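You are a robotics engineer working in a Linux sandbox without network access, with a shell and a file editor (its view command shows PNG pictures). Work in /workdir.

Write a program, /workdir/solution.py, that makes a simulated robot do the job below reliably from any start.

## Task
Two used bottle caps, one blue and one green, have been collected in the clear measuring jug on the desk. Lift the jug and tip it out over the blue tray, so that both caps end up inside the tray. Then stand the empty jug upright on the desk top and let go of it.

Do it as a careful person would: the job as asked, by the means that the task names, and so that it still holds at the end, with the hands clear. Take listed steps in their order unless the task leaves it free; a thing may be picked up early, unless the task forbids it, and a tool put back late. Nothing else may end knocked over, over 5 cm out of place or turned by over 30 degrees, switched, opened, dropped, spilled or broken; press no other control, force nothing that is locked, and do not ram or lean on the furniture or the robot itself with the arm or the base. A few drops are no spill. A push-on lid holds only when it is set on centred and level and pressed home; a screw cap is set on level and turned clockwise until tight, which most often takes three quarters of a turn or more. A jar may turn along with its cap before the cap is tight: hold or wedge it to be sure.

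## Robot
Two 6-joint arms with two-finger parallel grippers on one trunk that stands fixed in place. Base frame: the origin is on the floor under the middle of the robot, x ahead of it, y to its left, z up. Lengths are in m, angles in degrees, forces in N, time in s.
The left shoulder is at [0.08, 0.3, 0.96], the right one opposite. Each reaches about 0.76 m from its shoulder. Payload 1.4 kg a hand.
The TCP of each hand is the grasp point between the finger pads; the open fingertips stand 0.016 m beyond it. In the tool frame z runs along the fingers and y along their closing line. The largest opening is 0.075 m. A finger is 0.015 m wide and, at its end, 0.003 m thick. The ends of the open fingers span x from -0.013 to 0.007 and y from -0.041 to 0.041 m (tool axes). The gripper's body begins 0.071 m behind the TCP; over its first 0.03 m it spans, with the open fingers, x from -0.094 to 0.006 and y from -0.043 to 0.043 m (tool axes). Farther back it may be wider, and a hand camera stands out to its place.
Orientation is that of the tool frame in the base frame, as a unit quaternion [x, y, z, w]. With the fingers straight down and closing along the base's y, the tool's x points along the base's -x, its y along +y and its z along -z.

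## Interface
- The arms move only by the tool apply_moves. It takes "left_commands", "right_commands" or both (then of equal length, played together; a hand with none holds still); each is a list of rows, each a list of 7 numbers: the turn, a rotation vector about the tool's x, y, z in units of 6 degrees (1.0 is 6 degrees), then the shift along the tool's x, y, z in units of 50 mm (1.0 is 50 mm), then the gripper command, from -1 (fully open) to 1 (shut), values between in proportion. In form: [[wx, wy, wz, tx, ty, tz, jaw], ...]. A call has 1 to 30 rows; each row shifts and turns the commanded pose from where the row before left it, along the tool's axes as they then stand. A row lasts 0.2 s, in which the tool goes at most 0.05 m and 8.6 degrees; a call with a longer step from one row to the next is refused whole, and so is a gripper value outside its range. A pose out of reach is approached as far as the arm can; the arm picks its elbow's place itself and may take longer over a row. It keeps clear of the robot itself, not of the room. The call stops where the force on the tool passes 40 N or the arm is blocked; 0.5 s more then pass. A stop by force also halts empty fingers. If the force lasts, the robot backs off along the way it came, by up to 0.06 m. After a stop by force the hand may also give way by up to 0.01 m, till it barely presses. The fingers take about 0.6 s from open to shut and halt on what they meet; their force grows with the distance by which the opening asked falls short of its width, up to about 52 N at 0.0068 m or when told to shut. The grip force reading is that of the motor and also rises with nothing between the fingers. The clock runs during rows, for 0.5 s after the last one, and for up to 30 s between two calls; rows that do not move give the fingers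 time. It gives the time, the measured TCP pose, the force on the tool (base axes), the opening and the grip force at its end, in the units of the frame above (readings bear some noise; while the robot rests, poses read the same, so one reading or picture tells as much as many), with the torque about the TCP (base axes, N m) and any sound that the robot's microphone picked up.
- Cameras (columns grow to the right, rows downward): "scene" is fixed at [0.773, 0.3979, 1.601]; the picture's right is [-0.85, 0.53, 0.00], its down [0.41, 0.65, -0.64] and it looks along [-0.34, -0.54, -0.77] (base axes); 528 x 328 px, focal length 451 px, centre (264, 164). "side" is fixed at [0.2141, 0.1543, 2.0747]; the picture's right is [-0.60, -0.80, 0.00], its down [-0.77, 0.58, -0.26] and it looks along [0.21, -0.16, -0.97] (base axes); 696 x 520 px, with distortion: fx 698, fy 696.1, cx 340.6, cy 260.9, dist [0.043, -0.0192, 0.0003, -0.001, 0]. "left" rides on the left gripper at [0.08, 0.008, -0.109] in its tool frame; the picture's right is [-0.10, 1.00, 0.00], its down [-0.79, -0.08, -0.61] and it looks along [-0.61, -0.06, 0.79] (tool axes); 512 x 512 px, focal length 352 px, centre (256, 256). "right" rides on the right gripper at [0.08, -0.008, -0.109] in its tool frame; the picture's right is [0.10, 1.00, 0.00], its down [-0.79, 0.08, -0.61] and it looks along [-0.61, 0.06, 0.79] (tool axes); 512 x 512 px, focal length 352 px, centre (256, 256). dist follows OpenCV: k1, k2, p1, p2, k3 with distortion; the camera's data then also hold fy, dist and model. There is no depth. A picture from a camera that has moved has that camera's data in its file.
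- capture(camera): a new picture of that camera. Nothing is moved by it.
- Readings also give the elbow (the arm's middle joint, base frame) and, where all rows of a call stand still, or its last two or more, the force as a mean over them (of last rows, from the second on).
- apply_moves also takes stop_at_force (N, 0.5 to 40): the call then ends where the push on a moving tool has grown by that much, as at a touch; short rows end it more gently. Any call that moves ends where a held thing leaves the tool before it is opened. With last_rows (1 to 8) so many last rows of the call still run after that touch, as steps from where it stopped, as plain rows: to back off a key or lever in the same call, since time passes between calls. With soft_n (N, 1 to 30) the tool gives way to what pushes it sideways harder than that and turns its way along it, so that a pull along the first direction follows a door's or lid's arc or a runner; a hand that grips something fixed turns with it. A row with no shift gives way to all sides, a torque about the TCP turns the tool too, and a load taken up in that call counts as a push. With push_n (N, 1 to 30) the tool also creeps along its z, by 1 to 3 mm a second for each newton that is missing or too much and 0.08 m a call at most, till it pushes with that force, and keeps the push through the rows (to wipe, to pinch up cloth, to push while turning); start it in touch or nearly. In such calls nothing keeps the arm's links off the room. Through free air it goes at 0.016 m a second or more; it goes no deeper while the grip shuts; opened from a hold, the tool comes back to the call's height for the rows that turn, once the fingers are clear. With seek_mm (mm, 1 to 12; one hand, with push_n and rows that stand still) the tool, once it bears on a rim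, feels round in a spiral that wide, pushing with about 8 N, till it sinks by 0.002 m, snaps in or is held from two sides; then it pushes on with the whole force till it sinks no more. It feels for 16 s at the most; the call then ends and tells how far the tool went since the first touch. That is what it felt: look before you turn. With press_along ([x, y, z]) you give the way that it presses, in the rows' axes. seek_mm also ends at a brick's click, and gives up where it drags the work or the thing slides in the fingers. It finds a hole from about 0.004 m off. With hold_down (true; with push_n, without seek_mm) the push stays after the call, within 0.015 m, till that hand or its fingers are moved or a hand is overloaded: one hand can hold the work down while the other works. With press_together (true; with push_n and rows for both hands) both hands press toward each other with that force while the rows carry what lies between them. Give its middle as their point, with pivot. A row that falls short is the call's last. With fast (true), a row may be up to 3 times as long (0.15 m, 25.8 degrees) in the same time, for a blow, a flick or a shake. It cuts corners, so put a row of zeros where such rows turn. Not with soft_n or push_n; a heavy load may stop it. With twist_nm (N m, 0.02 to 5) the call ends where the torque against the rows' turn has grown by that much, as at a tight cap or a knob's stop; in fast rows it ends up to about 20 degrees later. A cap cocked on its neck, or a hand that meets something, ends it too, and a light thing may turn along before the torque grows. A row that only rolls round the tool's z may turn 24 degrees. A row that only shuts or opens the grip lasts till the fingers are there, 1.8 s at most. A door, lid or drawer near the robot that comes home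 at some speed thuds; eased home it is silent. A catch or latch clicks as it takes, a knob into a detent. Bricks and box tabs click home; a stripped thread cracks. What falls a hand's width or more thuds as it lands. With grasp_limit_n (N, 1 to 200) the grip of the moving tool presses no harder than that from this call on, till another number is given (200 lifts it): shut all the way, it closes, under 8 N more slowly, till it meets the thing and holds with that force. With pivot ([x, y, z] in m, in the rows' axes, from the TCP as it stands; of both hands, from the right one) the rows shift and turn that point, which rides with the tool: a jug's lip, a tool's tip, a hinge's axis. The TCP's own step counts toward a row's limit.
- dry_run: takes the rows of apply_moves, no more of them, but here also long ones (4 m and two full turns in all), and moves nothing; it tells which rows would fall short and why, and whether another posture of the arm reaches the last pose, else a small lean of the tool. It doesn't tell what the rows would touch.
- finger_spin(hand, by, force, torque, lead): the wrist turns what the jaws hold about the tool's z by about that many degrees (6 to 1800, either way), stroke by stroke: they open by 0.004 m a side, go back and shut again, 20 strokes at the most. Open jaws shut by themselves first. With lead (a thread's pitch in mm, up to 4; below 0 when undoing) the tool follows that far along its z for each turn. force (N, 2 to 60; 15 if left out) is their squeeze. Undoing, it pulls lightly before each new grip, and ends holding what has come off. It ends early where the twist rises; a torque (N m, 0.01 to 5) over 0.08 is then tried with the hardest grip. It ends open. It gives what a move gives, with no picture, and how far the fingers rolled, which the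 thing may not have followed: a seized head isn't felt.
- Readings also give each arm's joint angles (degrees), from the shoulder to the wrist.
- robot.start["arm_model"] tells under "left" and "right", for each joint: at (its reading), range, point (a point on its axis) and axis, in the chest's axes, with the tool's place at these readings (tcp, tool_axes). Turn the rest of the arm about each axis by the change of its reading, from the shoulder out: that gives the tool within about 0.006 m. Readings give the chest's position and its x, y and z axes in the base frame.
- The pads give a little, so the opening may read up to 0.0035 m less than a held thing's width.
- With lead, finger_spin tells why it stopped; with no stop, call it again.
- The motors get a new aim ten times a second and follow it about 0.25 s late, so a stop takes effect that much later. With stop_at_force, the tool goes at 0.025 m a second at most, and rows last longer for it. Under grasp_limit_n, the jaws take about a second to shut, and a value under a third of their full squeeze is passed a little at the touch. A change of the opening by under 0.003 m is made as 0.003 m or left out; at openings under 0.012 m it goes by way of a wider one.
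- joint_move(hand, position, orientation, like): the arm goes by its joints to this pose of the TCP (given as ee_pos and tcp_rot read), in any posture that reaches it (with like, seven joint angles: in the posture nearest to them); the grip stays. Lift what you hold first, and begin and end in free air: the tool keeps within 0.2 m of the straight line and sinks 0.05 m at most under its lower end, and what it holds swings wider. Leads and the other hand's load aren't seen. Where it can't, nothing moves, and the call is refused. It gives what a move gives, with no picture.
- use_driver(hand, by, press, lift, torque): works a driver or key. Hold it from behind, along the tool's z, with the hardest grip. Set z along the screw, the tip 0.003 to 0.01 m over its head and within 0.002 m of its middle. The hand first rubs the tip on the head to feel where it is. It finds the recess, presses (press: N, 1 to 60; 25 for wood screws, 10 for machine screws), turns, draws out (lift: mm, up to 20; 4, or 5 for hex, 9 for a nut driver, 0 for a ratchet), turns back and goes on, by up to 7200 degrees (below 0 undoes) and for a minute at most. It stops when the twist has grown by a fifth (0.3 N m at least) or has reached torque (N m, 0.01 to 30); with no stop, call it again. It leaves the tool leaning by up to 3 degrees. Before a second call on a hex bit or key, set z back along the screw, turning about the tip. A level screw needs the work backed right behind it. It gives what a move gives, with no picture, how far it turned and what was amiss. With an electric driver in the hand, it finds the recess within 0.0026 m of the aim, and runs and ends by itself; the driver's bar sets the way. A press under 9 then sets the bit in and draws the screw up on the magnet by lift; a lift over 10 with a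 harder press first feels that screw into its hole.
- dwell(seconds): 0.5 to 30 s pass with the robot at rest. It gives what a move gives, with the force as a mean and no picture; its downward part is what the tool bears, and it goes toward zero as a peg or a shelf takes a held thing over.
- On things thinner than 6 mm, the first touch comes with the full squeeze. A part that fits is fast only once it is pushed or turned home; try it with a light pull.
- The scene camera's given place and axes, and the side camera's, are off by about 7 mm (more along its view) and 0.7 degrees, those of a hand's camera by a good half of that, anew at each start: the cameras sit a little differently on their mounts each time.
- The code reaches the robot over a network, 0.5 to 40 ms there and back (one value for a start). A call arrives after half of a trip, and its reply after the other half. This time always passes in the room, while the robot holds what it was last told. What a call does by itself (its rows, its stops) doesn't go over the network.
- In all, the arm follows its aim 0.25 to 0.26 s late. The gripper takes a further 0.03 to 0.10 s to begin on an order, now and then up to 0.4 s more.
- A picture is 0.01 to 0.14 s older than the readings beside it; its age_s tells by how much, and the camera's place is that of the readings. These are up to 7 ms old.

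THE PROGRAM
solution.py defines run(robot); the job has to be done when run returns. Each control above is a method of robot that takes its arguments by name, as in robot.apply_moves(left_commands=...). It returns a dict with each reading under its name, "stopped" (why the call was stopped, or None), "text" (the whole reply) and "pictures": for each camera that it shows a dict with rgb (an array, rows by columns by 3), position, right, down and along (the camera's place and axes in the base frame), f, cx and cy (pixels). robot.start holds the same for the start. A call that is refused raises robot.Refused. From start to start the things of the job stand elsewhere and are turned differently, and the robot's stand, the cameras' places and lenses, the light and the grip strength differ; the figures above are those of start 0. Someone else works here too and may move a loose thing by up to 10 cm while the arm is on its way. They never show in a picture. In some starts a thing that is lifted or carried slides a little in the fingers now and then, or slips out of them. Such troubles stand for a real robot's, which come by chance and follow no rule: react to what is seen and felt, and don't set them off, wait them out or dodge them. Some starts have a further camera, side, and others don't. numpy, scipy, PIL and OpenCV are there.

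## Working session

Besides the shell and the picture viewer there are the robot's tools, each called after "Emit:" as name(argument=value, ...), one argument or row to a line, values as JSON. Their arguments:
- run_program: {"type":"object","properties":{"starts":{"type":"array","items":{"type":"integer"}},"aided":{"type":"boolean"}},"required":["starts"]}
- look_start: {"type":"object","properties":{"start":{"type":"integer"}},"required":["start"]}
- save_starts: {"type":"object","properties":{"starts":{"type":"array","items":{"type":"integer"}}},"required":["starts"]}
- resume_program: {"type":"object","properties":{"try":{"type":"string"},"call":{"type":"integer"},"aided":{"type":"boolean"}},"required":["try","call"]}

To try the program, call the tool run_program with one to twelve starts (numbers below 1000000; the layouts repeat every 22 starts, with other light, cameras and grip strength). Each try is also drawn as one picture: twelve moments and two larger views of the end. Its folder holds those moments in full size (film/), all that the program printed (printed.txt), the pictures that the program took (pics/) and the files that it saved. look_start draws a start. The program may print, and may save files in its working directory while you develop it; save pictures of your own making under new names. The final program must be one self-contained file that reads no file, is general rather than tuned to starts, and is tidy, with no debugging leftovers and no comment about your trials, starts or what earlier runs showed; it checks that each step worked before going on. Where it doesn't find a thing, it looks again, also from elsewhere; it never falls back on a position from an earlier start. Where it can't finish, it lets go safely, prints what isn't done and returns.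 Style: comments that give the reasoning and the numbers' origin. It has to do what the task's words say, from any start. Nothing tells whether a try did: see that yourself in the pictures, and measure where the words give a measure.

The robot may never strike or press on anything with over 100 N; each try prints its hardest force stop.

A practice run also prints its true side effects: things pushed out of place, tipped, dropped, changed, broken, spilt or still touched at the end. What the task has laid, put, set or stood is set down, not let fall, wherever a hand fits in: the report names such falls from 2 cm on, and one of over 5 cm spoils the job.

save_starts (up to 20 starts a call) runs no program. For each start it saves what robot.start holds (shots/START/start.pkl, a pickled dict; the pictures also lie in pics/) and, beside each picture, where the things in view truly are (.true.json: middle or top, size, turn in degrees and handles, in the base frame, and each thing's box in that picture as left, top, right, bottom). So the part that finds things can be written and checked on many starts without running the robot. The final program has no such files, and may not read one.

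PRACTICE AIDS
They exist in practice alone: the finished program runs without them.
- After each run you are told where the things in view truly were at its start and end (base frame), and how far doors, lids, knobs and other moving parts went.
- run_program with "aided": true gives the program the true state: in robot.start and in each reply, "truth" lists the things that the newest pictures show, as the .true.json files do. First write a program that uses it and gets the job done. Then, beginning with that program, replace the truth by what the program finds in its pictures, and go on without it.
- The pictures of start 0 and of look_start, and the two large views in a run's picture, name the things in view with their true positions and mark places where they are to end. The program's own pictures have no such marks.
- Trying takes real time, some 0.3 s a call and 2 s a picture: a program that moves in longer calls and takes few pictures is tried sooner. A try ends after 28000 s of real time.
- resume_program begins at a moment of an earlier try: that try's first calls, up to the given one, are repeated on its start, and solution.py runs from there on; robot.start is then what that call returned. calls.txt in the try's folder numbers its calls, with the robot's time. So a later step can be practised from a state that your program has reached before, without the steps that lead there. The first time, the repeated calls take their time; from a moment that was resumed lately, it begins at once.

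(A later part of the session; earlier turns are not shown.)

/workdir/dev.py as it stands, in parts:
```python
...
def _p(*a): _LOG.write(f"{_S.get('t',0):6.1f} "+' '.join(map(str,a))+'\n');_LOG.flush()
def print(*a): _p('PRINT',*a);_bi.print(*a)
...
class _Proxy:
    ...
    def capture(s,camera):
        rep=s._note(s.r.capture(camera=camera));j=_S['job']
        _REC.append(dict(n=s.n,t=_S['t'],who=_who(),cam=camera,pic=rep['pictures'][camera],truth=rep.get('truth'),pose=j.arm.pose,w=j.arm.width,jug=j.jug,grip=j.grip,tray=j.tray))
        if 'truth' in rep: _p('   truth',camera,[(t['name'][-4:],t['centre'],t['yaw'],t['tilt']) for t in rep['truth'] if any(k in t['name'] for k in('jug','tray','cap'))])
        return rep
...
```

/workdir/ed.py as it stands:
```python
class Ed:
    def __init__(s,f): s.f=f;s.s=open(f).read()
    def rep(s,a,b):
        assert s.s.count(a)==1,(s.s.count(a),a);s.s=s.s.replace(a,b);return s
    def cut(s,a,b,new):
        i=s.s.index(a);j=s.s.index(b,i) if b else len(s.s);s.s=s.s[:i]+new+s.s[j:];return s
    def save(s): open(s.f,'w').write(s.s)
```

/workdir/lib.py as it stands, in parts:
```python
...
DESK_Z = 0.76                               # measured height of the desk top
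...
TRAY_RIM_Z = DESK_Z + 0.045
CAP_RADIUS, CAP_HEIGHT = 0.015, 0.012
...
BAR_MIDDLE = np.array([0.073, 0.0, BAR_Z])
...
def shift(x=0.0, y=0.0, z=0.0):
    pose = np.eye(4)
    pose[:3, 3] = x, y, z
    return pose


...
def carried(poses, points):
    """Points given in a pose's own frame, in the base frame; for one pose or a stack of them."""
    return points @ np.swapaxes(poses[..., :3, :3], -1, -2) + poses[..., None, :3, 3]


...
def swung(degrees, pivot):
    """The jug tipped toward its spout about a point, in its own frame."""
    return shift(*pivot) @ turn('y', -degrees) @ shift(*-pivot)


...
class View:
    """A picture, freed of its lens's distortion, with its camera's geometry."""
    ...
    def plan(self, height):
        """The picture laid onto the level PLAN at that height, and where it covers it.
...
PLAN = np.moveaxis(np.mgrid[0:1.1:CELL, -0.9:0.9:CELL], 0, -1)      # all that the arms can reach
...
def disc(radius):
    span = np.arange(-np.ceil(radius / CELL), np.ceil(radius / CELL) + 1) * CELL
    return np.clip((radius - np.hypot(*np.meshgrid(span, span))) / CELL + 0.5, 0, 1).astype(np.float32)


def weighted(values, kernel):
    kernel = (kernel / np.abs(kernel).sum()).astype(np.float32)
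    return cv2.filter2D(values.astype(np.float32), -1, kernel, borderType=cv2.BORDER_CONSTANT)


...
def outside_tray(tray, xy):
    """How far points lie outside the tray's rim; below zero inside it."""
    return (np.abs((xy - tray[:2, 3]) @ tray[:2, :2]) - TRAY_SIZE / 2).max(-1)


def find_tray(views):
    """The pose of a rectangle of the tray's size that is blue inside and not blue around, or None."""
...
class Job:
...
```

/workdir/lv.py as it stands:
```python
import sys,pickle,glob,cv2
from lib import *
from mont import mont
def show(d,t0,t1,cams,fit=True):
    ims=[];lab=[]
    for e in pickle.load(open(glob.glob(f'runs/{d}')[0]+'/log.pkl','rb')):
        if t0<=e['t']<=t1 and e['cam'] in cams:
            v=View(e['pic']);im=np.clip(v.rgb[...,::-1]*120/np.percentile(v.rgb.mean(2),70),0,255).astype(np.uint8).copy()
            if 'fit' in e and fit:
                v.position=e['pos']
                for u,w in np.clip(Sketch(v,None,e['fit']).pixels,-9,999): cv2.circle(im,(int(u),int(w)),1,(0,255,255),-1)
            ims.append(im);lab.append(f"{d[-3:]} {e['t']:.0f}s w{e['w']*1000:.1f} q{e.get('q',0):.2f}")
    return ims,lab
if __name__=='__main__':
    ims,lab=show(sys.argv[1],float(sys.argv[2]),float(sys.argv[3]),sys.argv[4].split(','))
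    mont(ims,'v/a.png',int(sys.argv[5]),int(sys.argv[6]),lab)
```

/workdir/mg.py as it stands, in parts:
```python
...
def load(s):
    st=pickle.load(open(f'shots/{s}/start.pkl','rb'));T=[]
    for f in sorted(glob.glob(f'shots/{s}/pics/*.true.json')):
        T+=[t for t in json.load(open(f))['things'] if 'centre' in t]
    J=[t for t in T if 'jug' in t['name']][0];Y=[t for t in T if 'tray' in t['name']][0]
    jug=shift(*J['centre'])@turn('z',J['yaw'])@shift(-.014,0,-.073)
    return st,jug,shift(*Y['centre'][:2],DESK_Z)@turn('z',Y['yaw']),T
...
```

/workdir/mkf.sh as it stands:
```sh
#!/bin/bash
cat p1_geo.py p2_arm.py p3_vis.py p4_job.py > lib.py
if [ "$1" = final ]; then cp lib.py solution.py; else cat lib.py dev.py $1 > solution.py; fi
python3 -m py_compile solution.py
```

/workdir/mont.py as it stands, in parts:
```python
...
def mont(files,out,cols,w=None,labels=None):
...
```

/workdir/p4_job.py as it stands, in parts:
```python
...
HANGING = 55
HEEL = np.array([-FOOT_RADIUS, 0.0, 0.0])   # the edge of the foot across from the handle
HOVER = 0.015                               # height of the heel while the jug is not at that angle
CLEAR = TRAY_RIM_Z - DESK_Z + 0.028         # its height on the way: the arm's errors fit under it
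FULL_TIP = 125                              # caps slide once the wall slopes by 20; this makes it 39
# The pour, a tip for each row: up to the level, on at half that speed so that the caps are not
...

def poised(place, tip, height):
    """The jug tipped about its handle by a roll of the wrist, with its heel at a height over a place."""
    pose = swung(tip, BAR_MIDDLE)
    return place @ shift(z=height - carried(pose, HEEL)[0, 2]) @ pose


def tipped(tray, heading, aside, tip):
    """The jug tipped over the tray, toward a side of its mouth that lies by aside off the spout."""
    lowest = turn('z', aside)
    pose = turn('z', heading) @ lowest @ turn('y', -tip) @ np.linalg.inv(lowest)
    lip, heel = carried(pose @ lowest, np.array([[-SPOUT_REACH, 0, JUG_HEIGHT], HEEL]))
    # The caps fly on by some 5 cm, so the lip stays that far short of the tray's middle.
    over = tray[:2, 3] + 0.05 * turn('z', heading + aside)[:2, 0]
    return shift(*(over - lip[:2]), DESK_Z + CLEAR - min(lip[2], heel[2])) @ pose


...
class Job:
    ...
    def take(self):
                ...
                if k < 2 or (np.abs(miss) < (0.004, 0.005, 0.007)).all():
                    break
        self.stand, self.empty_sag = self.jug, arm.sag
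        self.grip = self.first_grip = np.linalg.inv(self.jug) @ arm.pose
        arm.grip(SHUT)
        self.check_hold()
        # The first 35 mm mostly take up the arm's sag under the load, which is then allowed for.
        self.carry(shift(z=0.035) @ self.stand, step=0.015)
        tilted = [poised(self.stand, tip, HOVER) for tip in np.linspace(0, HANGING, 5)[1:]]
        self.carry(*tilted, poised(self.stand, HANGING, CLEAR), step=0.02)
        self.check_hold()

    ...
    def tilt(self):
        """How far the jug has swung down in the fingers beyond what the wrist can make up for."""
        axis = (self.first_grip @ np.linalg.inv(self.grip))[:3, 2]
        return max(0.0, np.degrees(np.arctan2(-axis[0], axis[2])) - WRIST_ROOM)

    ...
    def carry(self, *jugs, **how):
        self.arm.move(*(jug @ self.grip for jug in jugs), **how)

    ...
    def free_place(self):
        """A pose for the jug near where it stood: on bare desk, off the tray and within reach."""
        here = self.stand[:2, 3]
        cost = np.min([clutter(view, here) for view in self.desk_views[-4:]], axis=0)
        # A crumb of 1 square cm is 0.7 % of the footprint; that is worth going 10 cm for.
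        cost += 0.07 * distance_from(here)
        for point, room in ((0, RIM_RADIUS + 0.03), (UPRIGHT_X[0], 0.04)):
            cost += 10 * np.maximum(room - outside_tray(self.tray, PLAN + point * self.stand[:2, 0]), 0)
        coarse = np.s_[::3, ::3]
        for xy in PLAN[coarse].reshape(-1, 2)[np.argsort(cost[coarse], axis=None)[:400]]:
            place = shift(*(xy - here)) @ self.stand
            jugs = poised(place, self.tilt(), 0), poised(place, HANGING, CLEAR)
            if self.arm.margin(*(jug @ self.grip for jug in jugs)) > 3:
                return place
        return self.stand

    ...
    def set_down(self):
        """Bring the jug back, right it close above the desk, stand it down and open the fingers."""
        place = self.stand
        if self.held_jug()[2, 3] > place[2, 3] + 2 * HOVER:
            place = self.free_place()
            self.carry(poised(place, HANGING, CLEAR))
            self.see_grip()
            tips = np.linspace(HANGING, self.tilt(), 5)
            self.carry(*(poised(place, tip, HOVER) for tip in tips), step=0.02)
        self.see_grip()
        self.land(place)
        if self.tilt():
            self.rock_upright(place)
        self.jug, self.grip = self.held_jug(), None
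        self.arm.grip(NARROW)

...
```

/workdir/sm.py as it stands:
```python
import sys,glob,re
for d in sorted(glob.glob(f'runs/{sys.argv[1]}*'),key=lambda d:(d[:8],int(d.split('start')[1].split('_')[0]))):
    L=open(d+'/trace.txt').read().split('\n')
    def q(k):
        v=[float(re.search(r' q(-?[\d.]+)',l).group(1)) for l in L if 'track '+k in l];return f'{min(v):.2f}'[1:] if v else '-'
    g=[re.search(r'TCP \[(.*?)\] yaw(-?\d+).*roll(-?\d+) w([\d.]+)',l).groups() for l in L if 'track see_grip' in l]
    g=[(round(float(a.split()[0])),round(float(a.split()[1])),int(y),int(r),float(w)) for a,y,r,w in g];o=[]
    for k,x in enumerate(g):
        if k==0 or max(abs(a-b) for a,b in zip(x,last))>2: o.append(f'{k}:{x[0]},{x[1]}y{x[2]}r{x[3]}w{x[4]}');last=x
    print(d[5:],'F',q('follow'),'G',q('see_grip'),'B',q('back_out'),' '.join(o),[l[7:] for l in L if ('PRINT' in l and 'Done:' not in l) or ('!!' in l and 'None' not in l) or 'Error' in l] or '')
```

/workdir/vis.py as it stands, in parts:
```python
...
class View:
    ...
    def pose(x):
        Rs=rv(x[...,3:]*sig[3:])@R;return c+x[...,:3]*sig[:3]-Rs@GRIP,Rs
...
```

View /workdir/v/a.png

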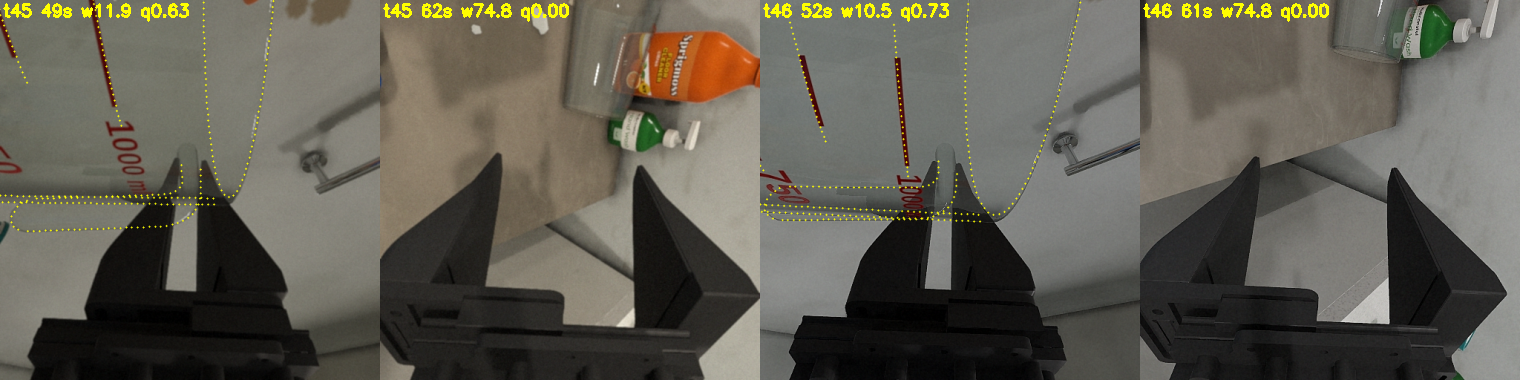

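```bash
cd /workdir && sed -n '26,34p' runs/028_start46/calls.txt | cut -c1-260; ls runs/028_start46/film; grep -E "see_grip|land" runs/028_start46/trace.txt | head -3 | cut -c1-200;  for d in runs/014_start46 runs/021_start46; do echo $d; grep -E "move (carry|set)|PRINT|!!" $d/trace.txt | awk '{print $1,$2,$4,$(NF-1),$NF}' | tr '\n' ';' | cut -c1-1500; echo; done
```

```text
26 42.3 s capture
27 49.2 s apply_moves
28 49.9 s apply_moves
29 52.2 s apply_moves
30 52.3 s capture
31 55.7 s apply_moves
32 57.1 s apply_moves
33 57.1 s capture
34 57.2 s capture
00_0s.png
01_3s.png
02_17s.png
03_24s.png
04_38s.png
05_42s.png
06_56s.png
07_57s.png
08_82s.png
09_83s.png
10_107s.png
11_111s.png
  26.7    track see_grip<check_hold<take q0.71 [703.6  53.  755.4] h-85 l5.4 TCP [ 74.1  -3.5 134.1] yaw78 pit-3 roll97 w11.1
  34.8    track see_grip<check_hold<take q0.73 [716.7 -85.4 871.4] h-87 l58.8 TCP [ 74.8  -3.8 133. ] yaw78 pit-4 roll97 w11.1
  38.2    track see_grip<check_hold<pour q0.69 [ 603.2 -199.1  875.5] h-42 l52.6 TCP [ 74.4  -4.4 133.4] yaw75 pit-4 roll94 w10.5
runs/014_start46
37.9 #22 carry<take<empty_jug m16 w12.2;40.9 #24 carry<take<empty_jug m17 w19.2;40.9 PRINT the 19.2 mm).;43.7 #26 carry<set_down<let_go m16 w11.9;45.1 #27 carry<set_down<let_go m15 w11.9;46.7 #28 carry<set_down<let_go m15 w11.9;48.5 #29 carry<set_down<let_go m14 w11.9;83.5 #52 carry<take<empty_jug m15 w11.1;86.4 #54 carry<take<empty_jug m16 w12.7;88.5 #55 carry<pour<empty_jug m19 w11.6;91.0 #58 carry<tip_to<pour m31 w11.6;92.8 !! thud, thud'] None;92.8 #59 carry<tip_to<pour m24 w11.3;96.9 #60 carry<tip_to<pour m21 w11.3;101.6 !! stopped measured one;101.6 #62 carry<tip_to<pour m19 w0.0;101.6 PRINT the measured one.;148.4 PRINT the the desk.;171.6 PRINT both the desk.;

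runs/021_start46
33.3 #22 carry<take<work w11.1 F49.5;35.0 #23 carry<take<work w11.1 F49.6;38.9 #25 carry<pour<work w11.1 F50.0;51.4 !! thud'] thud'] None;59.5 #36 carry<set_down<let_go w10.5 F50.0;85.1 PRINT both the desk.;
```

View /workdir/runs/028_start46/film.png

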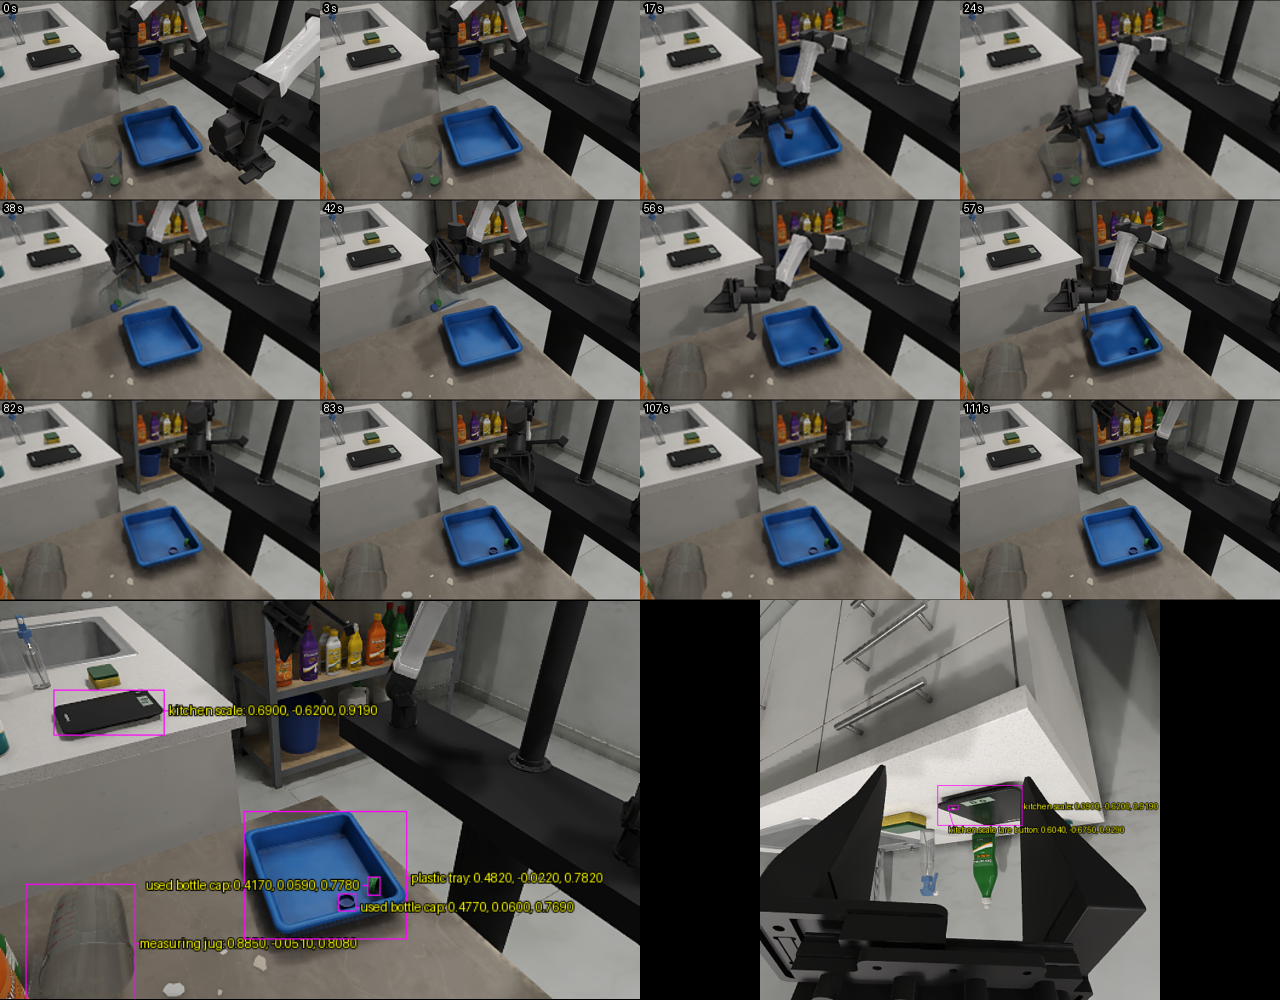

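```bash
cd /workdir; cat > x4.py <<'E'

# ---- practice only (aided): true height of the heel along the tilt and un-tilt
_ca=Job.carry
def _carry(s,*j,**k):
    w=_sys._getframe(1).f_code.co_name
    if len(j)!=5: return _ca(s,*j,**k)
    for g in j:
        _ca(s,g,**k);r=s.robot.capture(camera='side')
        for t in r['truth']:
            if 'jug' in t['name']:
                a=np.radians(t['tilt']);_p('HEEL',w,f"tilt {t['tilt']} heel {1000*(t['centre'][2]-.0725*np.cos(a)-.0643*np.sin(a)-.76):.0f} w{s.arm.width*1000:.1f} tcpz {s.arm.pose[2,3]*1000:.0f}")
Job.carry=_carry
E
./mkf.sh x4.py
```

```text
(no output)
```

Emit:
run_program(
  starts=[46,47,52],
  aided=true,
)

```text
start 46: the program ran to its end; ended at 89 s after 66 calls; force stops 0; side effects: none; picture: runs/029_start46/film.png
truly, at the start (base frame, m): measuring jug middle [0.721, 0.036, 0.833], turned -90.0 degrees; plastic tray middle [0.482, -0.022, 0.782], turned 77.0 degrees; used bottle cap middle [0.74, 0.03, 0.77], turned -90.0 degrees; used bottle cap middle [0.7, 0.07, 0.771], turned -90.0 degrees; plaster flake middle [0.659, 0.088, 0.761], turned -90.0 degrees; plaster flake middle [0.698, 0.038, 0.76], turned -13.0 degrees; kitchen scale middle [0.69, -0.62, 0.919], turned -90.0 degrees
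truly, at the end (base frame, m): measuring jug middle [0.763, -0.035, 0.832], turned -89.0 degrees; plastic tray middle [0.482, -0.022, 0.782], turned 77.0 degrees; used bottle cap middle [0.517, -0.013, 0.769], turned 139.0 degrees; used bottle cap middle [0.457, 0.036, 0.769], turned -57.0 degrees; kitchen scale tare button middle [0.604, -0.675, 0.929], slid to -0.0 (shut 0.0, open 0.002); kitchen scale middle [0.69, -0.62, 0.919], turned -90.0 degrees
truly, parts that move: hand soap bottle pump slides from 0 (shut) to 13 (open) mm: -0 at the start, -0 to -0 on the way, -0 at the end; kitchen scale tare button slides from 0 (shut) to 2 (open) mm: -0 at the start, -0 to -0 on the way, -0 at the end
Done: both caps are in the tray and the empty jug stands on the desk.

start 47: the program ran to its end; ended at 82 s after 63 calls; force stops 0; side effects: none; picture: runs/029_start47/film.png
truly, at the start (base frame, m): measuring jug middle [0.771, -0.014, 0.833], turned -90.0 degrees; plastic tray middle [0.489, 0.014, 0.782], turned 96.0 degrees; used bottle cap middle [0.79, -0.02, 0.77], turned -90.0 degrees; used bottle cap middle [0.75, 0.02, 0.771], turned -90.0 degrees; plaster flake middle [0.709, 0.038, 0.761], turned -90.0 degrees
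truly, at the end (base frame, m): measuring jug middle [0.811, -0.082, 0.832], turned -89.0 degrees; plastic tray middle [0.489, 0.014, 0.782], turned 96.0 degrees; used bottle cap middle [0.428, 0.11, 0.779], turned -67.0 degrees; used bottle cap middle [0.423, -0.003, 0.769], turned 6.0 degrees
truly, parts that move: hand soap bottle pump slides from 0 (shut) to 13 (open) mm: -0 at the start, -0 to -0 on the way, -0 at the end; green spray bottle trigger turns from 0 (shut) to 20 (open) degrees: -0 at the start, -0 to -0 on the way, -0 at the end
Done: both caps are in the tray and the empty jug stands on the desk.

start 52: the program ran to its end; ended at 84 s after 63 calls; force stops 0; side effects: none; picture: runs/029_start52/film.png
truly, at the start (base frame, m): measuring jug middle [0.499, -0.52, 0.833], turned -135.0 degrees; plastic tray middle [0.395, -0.308, 0.782], turned 60.0 degrees; used bottle cap middle [0.509, -0.537, 0.77], turned -135.0 degrees; used bottle cap middle [0.509, -0.481, 0.771], turned -135.0 degrees; grey desk top [0.87, -0.233, 0.76], turned -135.0 degrees; plaster flake middle [0.485, -0.502, 0.76], turned -58.0 degrees; plaster flake middle [0.493, -0.439, 0.761], turned -135.0 degrees; plaster flake middle [0.566, -0.548, 0.761], turned 96.0 degrees
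truly, at the end (base frame, m): measuring jug middle [0.459, -0.607, 0.832], turned -136.0 degrees; plastic tray middle [0.395, -0.308, 0.782], turned 60.0 degrees; used bottle cap middle [0.363, -0.204, 0.775], turned 169.0 degrees; used bottle cap middle [0.377, -0.183, 0.769], turned -5.0 degrees; grey desk top [0.87, -0.233, 0.76], turned -135.0 degrees; plaster flake middle [0.485, -0.502, 0.761], turned -58.0 degrees; plaster flake middle [0.493, -0.439, 0.761], turned -135.0 degrees; plaster flake middle [0.555, -0.48, 0.761], turned 19.0 degrees; plaster flake middle [0.566, -0.548, 0.761], turned 96.0 degrees
truly, parts that move: hand soap bottle pump slides from 0 (shut) to 13 (open) mm: -0 at the start, -0 to -0 on the way, -0 at the end
Not done: the green cap is not seen in the tray.
```

```bash
cd /workdir && python3 sm.py 029; for d in runs/029*; do echo $d; grep -E "HEEL|!!" $d/trace.txt | cut -c1-120; done
```

```text
029_start46 F .58 G .62 B .46 0:74,-2y82r99w11.9 1:79,-4y75r103w12.2 3:77,-5y69r97w11.1 4:75,-5y67r94w10.5 
029_start47 F .71 G .70 B .64 0:74,-4y78r96w10.8 2:74,-5y75r94w10.3 3:71,-8y69r90w9.4 
029_start52 F .49 G .62 B .58 0:76,-2y77r100w12.6 2:80,-1y76r99w12.2 3:76,-3y75r97w12.2 ['PRINT Not done: the green cap is not seen in the tray.']
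runs/029_start46
  33.0 HEEL take tilt 18 heel 10 w12.7 tcpz 934
  34.0 HEEL take tilt 32 heel 9 w12.4 tcpz 947
  35.2 HEEL take tilt 45 heel 9 w12.4 tcpz 952
  36.2 HEEL take tilt 59 heel 15 w12.2 tcpz 949
  37.5 HEEL take tilt 59 heel 80 w12.2 tcpz 1015
  63.8 HEEL set_down tilt 55 heel 17 w11.1 tcpz 951
  65.1 HEEL set_down tilt 42 heel 14 w11.1 tcpz 954
  66.3 HEEL set_down tilt 26 heel 18 w10.5 tcpz 948
  67.5 HEEL set_down tilt 11 heel 24 w10.5 tcpz 934
  68.5 HEEL set_down tilt 2 heel 9 w10.5 tcpz 900
runs/029_start47
  29.1 HEEL take tilt 14 heel 9 w10.8 tcpz 942
  30.0 HEEL take tilt 27 heel 13 w10.8 tcpz 961
  31.0 HEEL take tilt 41 heel 12 w10.8 tcpz 968
  31.9 HEEL take tilt 54 heel 16 w10.8 tcpz 967
  33.1 HEEL take tilt 54 heel 71 w10.8 tcpz 1024
  56.2 HEEL set_down tilt 54 heel 14 w9.4 tcpz 960
  57.3 HEEL set_down tilt 41 heel 13 w9.4 tcpz 965
  58.5 HEEL set_down tilt 27 heel 14 w9.4 tcpz 960
  59.5 HEEL set_down tilt 13 heel 23 w9.4 tcpz 952
  60.5 HEEL set_down tilt 1 heel 9 w9.4 tcpz 915
runs/029_start52
  29.6 HEEL take tilt 14 heel 12 w12.6 tcpz 923
  30.6 HEEL take tilt 27 heel 20 w12.6 tcpz 946
  31.7 HEEL take tilt 40 heel 12 w12.6 tcpz 944
  32.7 HEEL take tilt 54 heel 14 w12.6 tcpz 943
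  33.8 HEEL take tilt 54 heel 78 w12.6 tcpz 1007
  47.5    !! ['heard: thud'] None
  54.2 HEEL set_down tilt 58 heel 3 w12.2 tcpz 929
  55.4 HEEL set_down tilt 45 heel 22 w12.2 tcpz 955
  56.5 HEEL set_down tilt 31 heel 13 w12.2 tcpz 942
  57.4 HEEL set_down tilt 17 heel 12 w12.2 tcpz 928
  58.4 HEEL set_down tilt 4 heel 11 w12.2 tcpz 905
```

```bash
cd /workdir && python3 - <<'E'
from ed import Ed
e=Ed('p4_job.py')
e.cut("HOVER = 0.015","FULL_TIP = 125",'''# Heights of the heel: upright, too low for the jug to swing or fall far; hanging, high enough for
# the arm's errors to fit between it and the tray's rim.
HOVER, CLEAR = 0.015, TRAY_RIM_Z - DESK_Z + 0.028
''')
e.cut("def poised(","def tipped(",'''def poised(place, tip, height=None):
    """The jug over a place, tipped by a roll of the wrist; the more it is tipped, the higher its heel."""
    if height is None:
        height = np.interp(tip, (0, HANGING), (HOVER, CLEAR))
    pose = swung(tip, BAR_MIDDLE)
    return place @ shift(z=height - carried(pose, HEEL)[0, 2]) @ pose


''')
e.rep('''        tilted = [poised(self.stand, tip, HOVER) for tip in np.linspace(0, HANGING, 5)[1:]]
        self.carry(*tilted, poised(self.stand, HANGING, CLEAR), step=0.02)
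''','''        self.carry(*(poised(self.stand, tip) for tip in np.linspace(0, HANGING, 9)[1:]))
''')
e.rep("poised(place, self.tilt(), 0), poised(place, HANGING, CLEAR)","poised(place, self.tilt(), 0), poised(place, HANGING)")
e.rep('''            self.carry(poised(place, HANGING, CLEAR))
''','''            self.carry(poised(place, HANGING))
''')
e.rep('''            tips = np.linspace(HANGING, self.tilt(), 5)
            self.carry(*(poised(place, tip, HOVER) for tip in tips), step=0.02)
''','''            self.carry(*(poised(place, tip) for tip in np.linspace(HANGING, self.tilt(), 9)[1:]))
''')
e.save()
E
./mkf.sh; grep -E "caps_in" runs/029_start52/trace.txt; python3 - <<'E'
from lv import *
a,l=show('029_start52',76,90,['right','scene','side'],False)
mont(a,'v/a.png',3,520,l)
E
```

```text
  76.9    caps_in_tray {'blue'}
  76.9    caps_in_tray {'blue'}
  80.7    caps_in_tray set()
```

View /workdir/v/a.png

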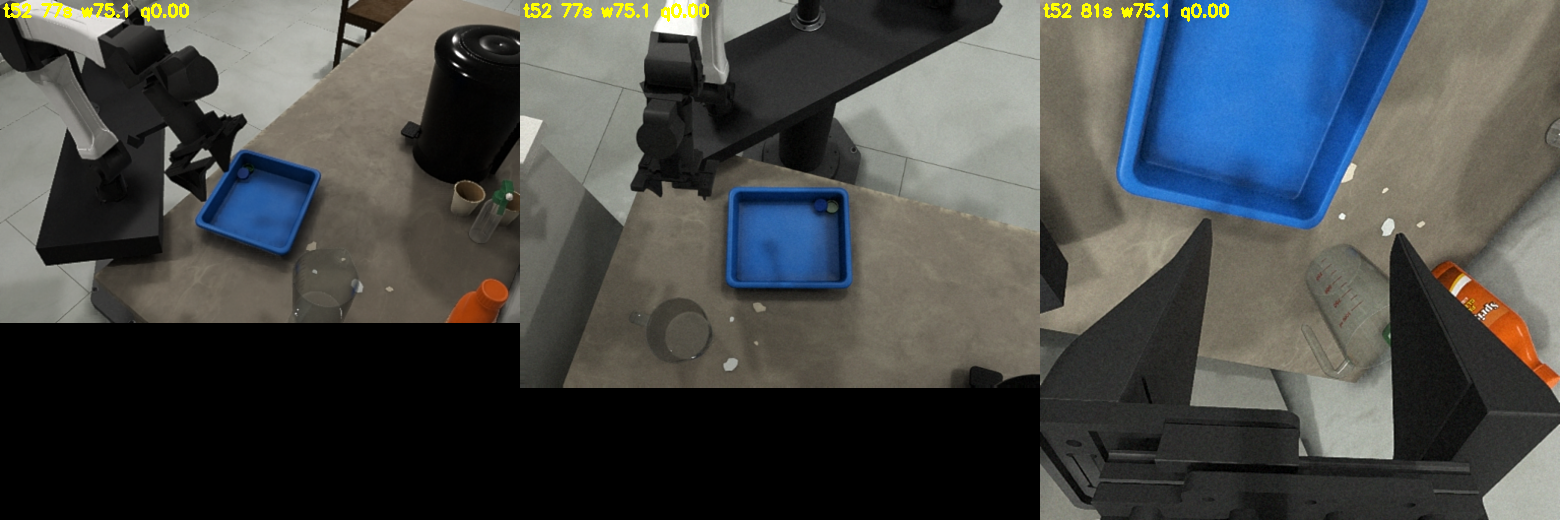

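```bash
cd /workdir && cat > cg.py <<'E'
import pickle,glob,sys
from lib import *
def scores(view):
    tray=find_tray([view])
    if tray is None: return None
    colours,seen=view.plan(TRAY_RIM_Z)
    red,green,blue=np.moveaxis(cv2.blur(colours,(2,2)),-1,0)
    inside=seen&(outside_tray(tray,PLAN)<-0.012)
    bluish=inside&(blue-red>0.25);hue=(green-red)/np.maximum(blue-red,0.01)
    ms=[inside&(green>1.2*np.maximum(red,blue)+0.03),inside&(green>np.maximum(1.1*red+.05,0.9*blue)),inside&(green>np.maximum(1.1*red+.05,0.75*blue)),bluish&(hue<np.median(hue[bluish])-0.08)]
    return [weighted(m,disc(CAP_RADIUS)).max() for m in ms]
pos=[];neg=[]
for d in sorted(glob.glob('runs/02[679]*')):
    R=pickle.load(open(d+'/log.pkl','rb'))
    for e in R:
        if e['cam'] in('scene','side'):
            if 'missing_caps' in e['who']: s=scores(View(e['pic']));s and pos.append(s)
            elif e['t']<5: s=scores(View(e['pic']));s and neg.append(s)
pos,neg=np.array(pos),np.array(neg);np.set_printoptions(precision=2,suppress=True,linewidth=200)
print(len(pos),len(neg));print('pos lowest\n',np.sort(pos,0)[:10].T);print('neg highest\n',np.sort(neg,0)[-5:].T)
E
python3 cg.py
```

```text
54 54
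pos lowest
 [[0.   0.   0.13 0.16 0.25 0.33 0.34 0.43 0.44 0.47]
 [0.11 0.18 0.47 0.48 0.5  0.57 0.61 0.74 0.75 0.81]
 [0.22 0.38 0.54 0.59 0.63 0.68 0.69 0.83 0.89 0.93]
 [0.29 0.4  0.47 0.49 0.52 0.64 0.64 0.65 0.67 0.77]]
neg highest
 [[0.   0.   0.   0.   0.  ]
 [0.   0.   0.   0.   0.  ]
 [0.   0.   0.   0.01 0.01]
 [0.39 0.59 0.62 0.95 0.98]]
```

```bash
cd /workdir && ls && cat mkf.sh && cat p1_geo.py p2_arm.py
```

```text
__pycache__
ba.py
ba0.py
base.py
bl.py
cg.py
col.py
crop.py
ct.py
dev.py
e1.py
ed.py
ft.py
ft2.py
geo.py
hd.py
hf.py
hs.py
ih.py
ih2.py
iq.py
kin.py
lg.py
lib.py
lst.py
lv.py
mg.py
mk.sh
mkf.sh
mont.py
nv.py
old
old2
p1_geo.py
p2_arm.py
p3_vis.py
p4_job.py
pb.py
pf.py
pics
po.py
po2.py
rc.py
rf.py
rl.py
runs
shape.json
shots
show.py
sm.py
solution.py
start0
sv.py
t1.py
t2.py
t3.py
t4.py
t5.py
t6.py
t7.py
t8.py
tk.py
tl.py
tm.py
tv.py
v
vis.py
vis_old.py
x1.py
x2.py
x3.py
x4.py
z.py
#!/bin/bash
cat p1_geo.py p2_arm.py p3_vis.py p4_job.py > lib.py
if [ "$1" = final ]; then cp lib.py solution.py; else cat lib.py dev.py $1 > solution.py; fi
python3 -m py_compile solution.py
"""Tip two bottle caps out of a clear measuring jug into a blue tray, then stand the jug on the desk.

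The fixed cameras find the tray and the caps by colour. The jug is nearly invisible, so a wire model
of it is fitted to the faint edges in the hand camera's pictures, again and again as the hand comes
nearer. The fingers take the handle's top bar from the side, one above and one below it: the jug
then hangs on the lower finger as on a hook, and pouring is a plain roll of the wrist.

Lengths are in metres and angles in degrees. A pose is a 4 x 4 matrix in the base frame.
"""
import cv2
import numpy as np
from scipy.spatial.transform import Rotation

DESK_Z = 0.76                               # measured height of the desk top
TRAY_SIZE = np.array([0.270, 0.228])        # measured over the rim
TRAY_RIM_Z = DESK_Z + 0.045
CAP_RADIUS, CAP_HEIGHT = 0.015, 0.012

# The jug, as measured in close pictures. Its frame stands in the middle of its foot, with x toward
# the handle and z up. The handle is a top bar, a bend and an upright that ends free.
JUG_HEIGHT, FOOT_RADIUS, RIM_RADIUS, WALL = 0.145, 0.0503, 0.060, 0.002
SPOUT_REACH = 0.0725
BAR_Z, BEND_RADIUS = 0.1353, 0.0183
UPRIGHT_X, UPRIGHT_END_Z = (0.0936, 0.0962), 0.0408     # x at the lower end and at the bend
BAR_THICK, BAR_WIDE = 0.0095, 0.0208
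TICK_Z = (0.0215, 0.0376, 0.0534, 0.0684, 0.0826, 0.0968, 0.1102, 0.1228)   # the red scale
TICK_FROM, TICK_TO = -109.7, (-99.8, -92.3)             # bearing from the handle; short, long ticks
BAR_MIDDLE = np.array([0.073, 0.0, BAR_Z])
BEND_CENTRE = np.array([UPRIGHT_X[1] - BEND_RADIUS, 0.0, BAR_Z - BEND_RADIUS])


class Setback(Exception):
    """A step did not work. The hand lets go safely and the job goes on from a fresh look."""


class NotSeen(Setback):
    """A thing was looked for from all sides and not found."""


# ---------------------------------------------------------------------------------------- geometry

def unit(v):
    return v / np.maximum(np.linalg.norm(v, axis=-1, keepdims=True), 1e-9)


def shift(x=0.0, y=0.0, z=0.0):
    pose = np.eye(4)
    pose[:3, 3] = x, y, z
    return pose


def turn(axis, degrees):
    pose = np.eye(4)
    pose[:3, :3] = cv2.Rodrigues(np.radians(degrees) * np.eye(3)['xyz'.index(axis)])[0]
    return pose


def pointing(heading, pitch, roll):
    """A tool whose fingers point along the heading and dip below the level by pitch."""
    return turn('z', heading) @ turn('y', 90 + pitch) @ turn('z', roll)


def bearing(v):
    return np.degrees(np.arctan2(v[1], v[0]))


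def carried(poses, points):
    """Points given in a pose's own frame, in the base frame; for one pose or a stack of them."""
    return points @ np.swapaxes(poses[..., :3, :3], -1, -2) + poses[..., None, :3, 3]


def nudged(poses, moves, pivot):
    """Poses turned about a pivot by moves[..., 3:] (rotation vectors), then shifted by moves[..., :3]."""
    change = np.tile(np.eye(4), moves.shape[:-1] + (1, 1))
    change[..., :3, :3] = Rotation.from_rotvec(moves[..., 3:]).as_matrix()
    change[..., :3, 3] = pivot - change[..., :3, :3] @ pivot + moves[..., :3]
    return change @ poses


def between(a, b):
    """The turn (rotation vector in degrees) and the shift from pose a to pose b, in a's axes."""
    step = np.linalg.inv(a) @ b
    return np.degrees(Rotation.from_matrix(step[:3, :3]).as_rotvec()), step[:3, 3]


def steps(a, b, metres, degrees):
    """Evenly spaced poses from a (left out) to b, no farther apart than the given limits."""
    spin, move = between(a, b)
    count = int(np.ceil(max(np.linalg.norm(move) / metres, np.linalg.norm(spin) / degrees, 1)))
    return [a @ nudged(np.eye(4), np.r_[move, np.radians(spin)] * k / count, np.zeros(3))
            for k in range(1, count + 1)]


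def swung(degrees, pivot):
    """The jug tipped toward its spout about a point, in its own frame."""
    return shift(*pivot) @ turn('y', -degrees) @ shift(*-pivot)


def lean(pose):
    return np.degrees(np.arccos(min(1.0, pose[2, 2])))


# --------------------------------------------------------------------------------------------- arms

OPEN, SHUT = 0.075, 0.0                     # openings of the gripper
JOINTS = [0, 1, 3, 4, 5, 6]                 # of the seven angles that are read, the third is fixed
# Friction holds each joint this far behind its aim, on the side it came from (measured by moving
# the joints to and fro). At the fingertips that makes up to 15 mm, far more than the handle allows.
PLAY = np.array([0.2, 0.87, 0.42, 0.48, 0.3, 0.3])


class Linkage:
    """Closed-form kinematics of one arm: a swivel, three pitch joints in a plane, a yaw and a roll."""

    def __init__(self, start, side):
        model = start['arm_model'][side]
        chest = shift(*start['chest position'])
        chest[:3, :3] = np.array(start['chest axes']).T
        points = carried(chest, np.array(model['point'])[JOINTS])
        axes = np.array(model['axis'])[JOINTS] @ chest[:3, :3].T
        tool = shift(*model['tcp'])
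        tool[:3, :3] = np.array(model['tool_axes']).T
        tool = chest @ tool
        wrist = points[5] + axes[5] * ((points[4] - points[5]) @ axes[5])
        self.shoulder = np.r_[points[0][:2], points[1][2]]
        self.offset = np.linalg.norm(points[1] - self.shoulder)
        self.links = np.linalg.norm(np.diff([points[1], points[2], points[3], wrist], axis=0), axis=1)
        self.hand = tool[:3, :3].T @ (tool[:3, 3] - wrist)
        # The model gives each range about the joint's own reading; carry it over to these angles.
        angles = self.solve(tool)[0]
        across = turn('z', angles[0])[:3, 1]
        senses = [[0, 0, 1], across, across, across, np.cross(tool[:3, 2], across), tool[:3, 2]]
        signs = np.sign((axes * np.array(senses)).sum(1))
        room = np.array(model['range'])[JOINTS] - np.array(model['at'])[JOINTS, None]
        self.low, self.high = np.sort(angles[:, None] + signs[:, None] * room).T
        self.low[2] = max(self.low[2], 2.0)                         # the elbow stays on its own side

    def solve(self, pose):
        """The joint angles for a tool pose, and how much farther the arm could stretch."""
        wrist = pose[:3, 3] - pose[:3, :3] @ self.hand - self.shoulder
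        swivel = bearing(wrist)
        out, across = turn('z', swivel)[:3, :2].T
        fingers = pose[:3, 2]
        dip = np.arctan2(-fingers[2], fingers @ out)
        yaw = np.arcsin(np.clip(fingers @ across, -1, 1))
        under = -out * np.sin(dip) - [0, 0, np.cos(dip)]
        roll = np.arctan2(-pose[:3, 1] @ under, pose[:3, 0] @ under)
        upper, fore, last = self.links
        ahead, above = wrist @ out - self.offset - last * np.cos(dip), wrist[2] + last * np.sin(dip)
        span = np.hypot(ahead, above)
        bend = np.arccos(np.clip((span ** 2 - upper ** 2 - fore ** 2) / (2 * upper * fore), -1, 1))
        lift = -np.arctan2(above, ahead) - np.arctan2(fore * np.sin(bend), upper + fore * np.cos(bend))
        return np.r_[swivel, np.degrees([lift, bend, dip - lift - bend, yaw, roll])], upper + fore - span

    def tool(self, angles):
        dips = np.cumsum(angles[1:4])
        ahead = self.offset + np.cos(np.radians(dips)) @ self.links
        above = -np.sin(np.radians(dips)) @ self.links
        return (shift(*self.shoulder) @ turn('z', angles[0]) @ shift(ahead, 0, above) @ turn('y', dips[2])
                @ pointing(angles[4], 0, angles[5]) @ shift(*self.hand))

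    def margin(self, *poses):
        """Degrees to the nearest joint limit over these poses; 10 mm of spare reach count as 3."""
        return min(min(*(angles - self.low), *(self.high - angles), 300 * spare)
                   for angles, spare in map(self.solve, poses))


class Arm(Linkage):
    """Moves one arm so that it arrives where it is asked to, in spite of its soft joints."""

    def __init__(self, robot, side):
        super().__init__(robot.start, side)
        self.robot, self.side = robot, side
        self.read(robot.start)
        self.opening = OPEN
        self.aim = self.angles              # what the motors have been told
        self.sag = np.zeros(6)              # the steady part of their error, such as a load causes
        self.mount_votes = np.zeros(len(MOUNT_OFFSETS))

    def read(self, reply):
        self.pose = shift(*reply[f'{self.side}_ee_pos'])
        self.pose[:3, :3] = Rotation.from_quat(reply[f'{self.side}_tcp_rot']).as_matrix()
        self.angles = self.solve(self.pose)[0]
        self.width = reply[f'{self.side}_grip_width']

    def send(self, rows):
        jaw = 1 - 2 * self.opening / OPEN
        for first in range(0, len(rows), 30):
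            commands = [[*map(float, row), jaw] for row in rows[first:first + 30]]
            reply = self.robot.apply_moves(**{f'{self.side}_commands': commands})
            self.read(reply)
            if reply['stopped']:
                self.aim, self.sag = self.angles, np.zeros(6)       # a stop drops the old command
                raise Setback(f"a move {reply['stopped'].split(';')[0]}")

    def move(self, *goals, step=0.03, degrees=7.0, free=True):
        """Go through the goals, by step and degrees a row. Each joint's aim leads by its play.

        In free air what is left of the error teaches the sag; against the desk it must not.
        """
        way = []
        for a, b in zip((self.pose,) + goals, goals):
            *passed, last = steps(a, b, step, degrees)
            way += [pose for pose in passed if self.margin(pose) > 0] + [last]
        rows, angles = [], self.angles
        lead = np.clip(self.aim - angles - self.sag, -PLAY, PLAY)
        for pose in way:
            # Aims stay inside the joint ranges: beyond them the robot would alter its command unsaid.
            before, angles = angles, np.clip(self.solve(pose)[0], self.low + 1, self.high - 1)
            lead = np.clip(lead + 10 * (angles - before), -PLAY, PLAY)
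            aim = np.clip(angles + lead + self.sag, self.low + 0.5, self.high - 0.5)
            # Rows are split in joint space, to stay under their limits of 0.05 m and 8.6 degrees.
            count = len(steps(self.tool(self.aim), self.tool(aim), 0.04, 7.5))
            told = [self.tool(q) for q in np.linspace(self.aim, aim, count + 1)]
            for a, b in zip(told, told[1:]):
                parts = len(steps(a, b, 0.048, 8.4))
                spin, move = between(a, b)
                rows += [np.r_[spin / 6, move / 0.05] / parts] * parts
            self.aim = aim
        self.send(rows)
        if free:
            # An error beyond the play is certainly sag; one within it may be chance, so take half.
            error = self.aim - self.angles - self.sag
            within = np.clip(error, -PLAY, PLAY)
            self.sag = self.sag + error - within + 0.5 * (within - lead)

    def grip(self, opening):
        self.opening = opening
        self.wait(0.6)

    def wait(self, seconds):
        self.send([np.zeros(6)] * round(seconds / 0.2))

    def look(self):
        """A picture of the hand's camera, with its place corrected by where the fingers show in it."""
        view = View(self.robot.capture(camera=self.side)['pictures'][self.side])
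        if self.opening == OPEN:
            self.mount_votes += mount_votes(view, self.pose, self.width)
        if self.mount_votes.any():
            view.position += MOUNT_OFFSETS[self.mount_votes.argmax()] @ view.axes
        return view
```

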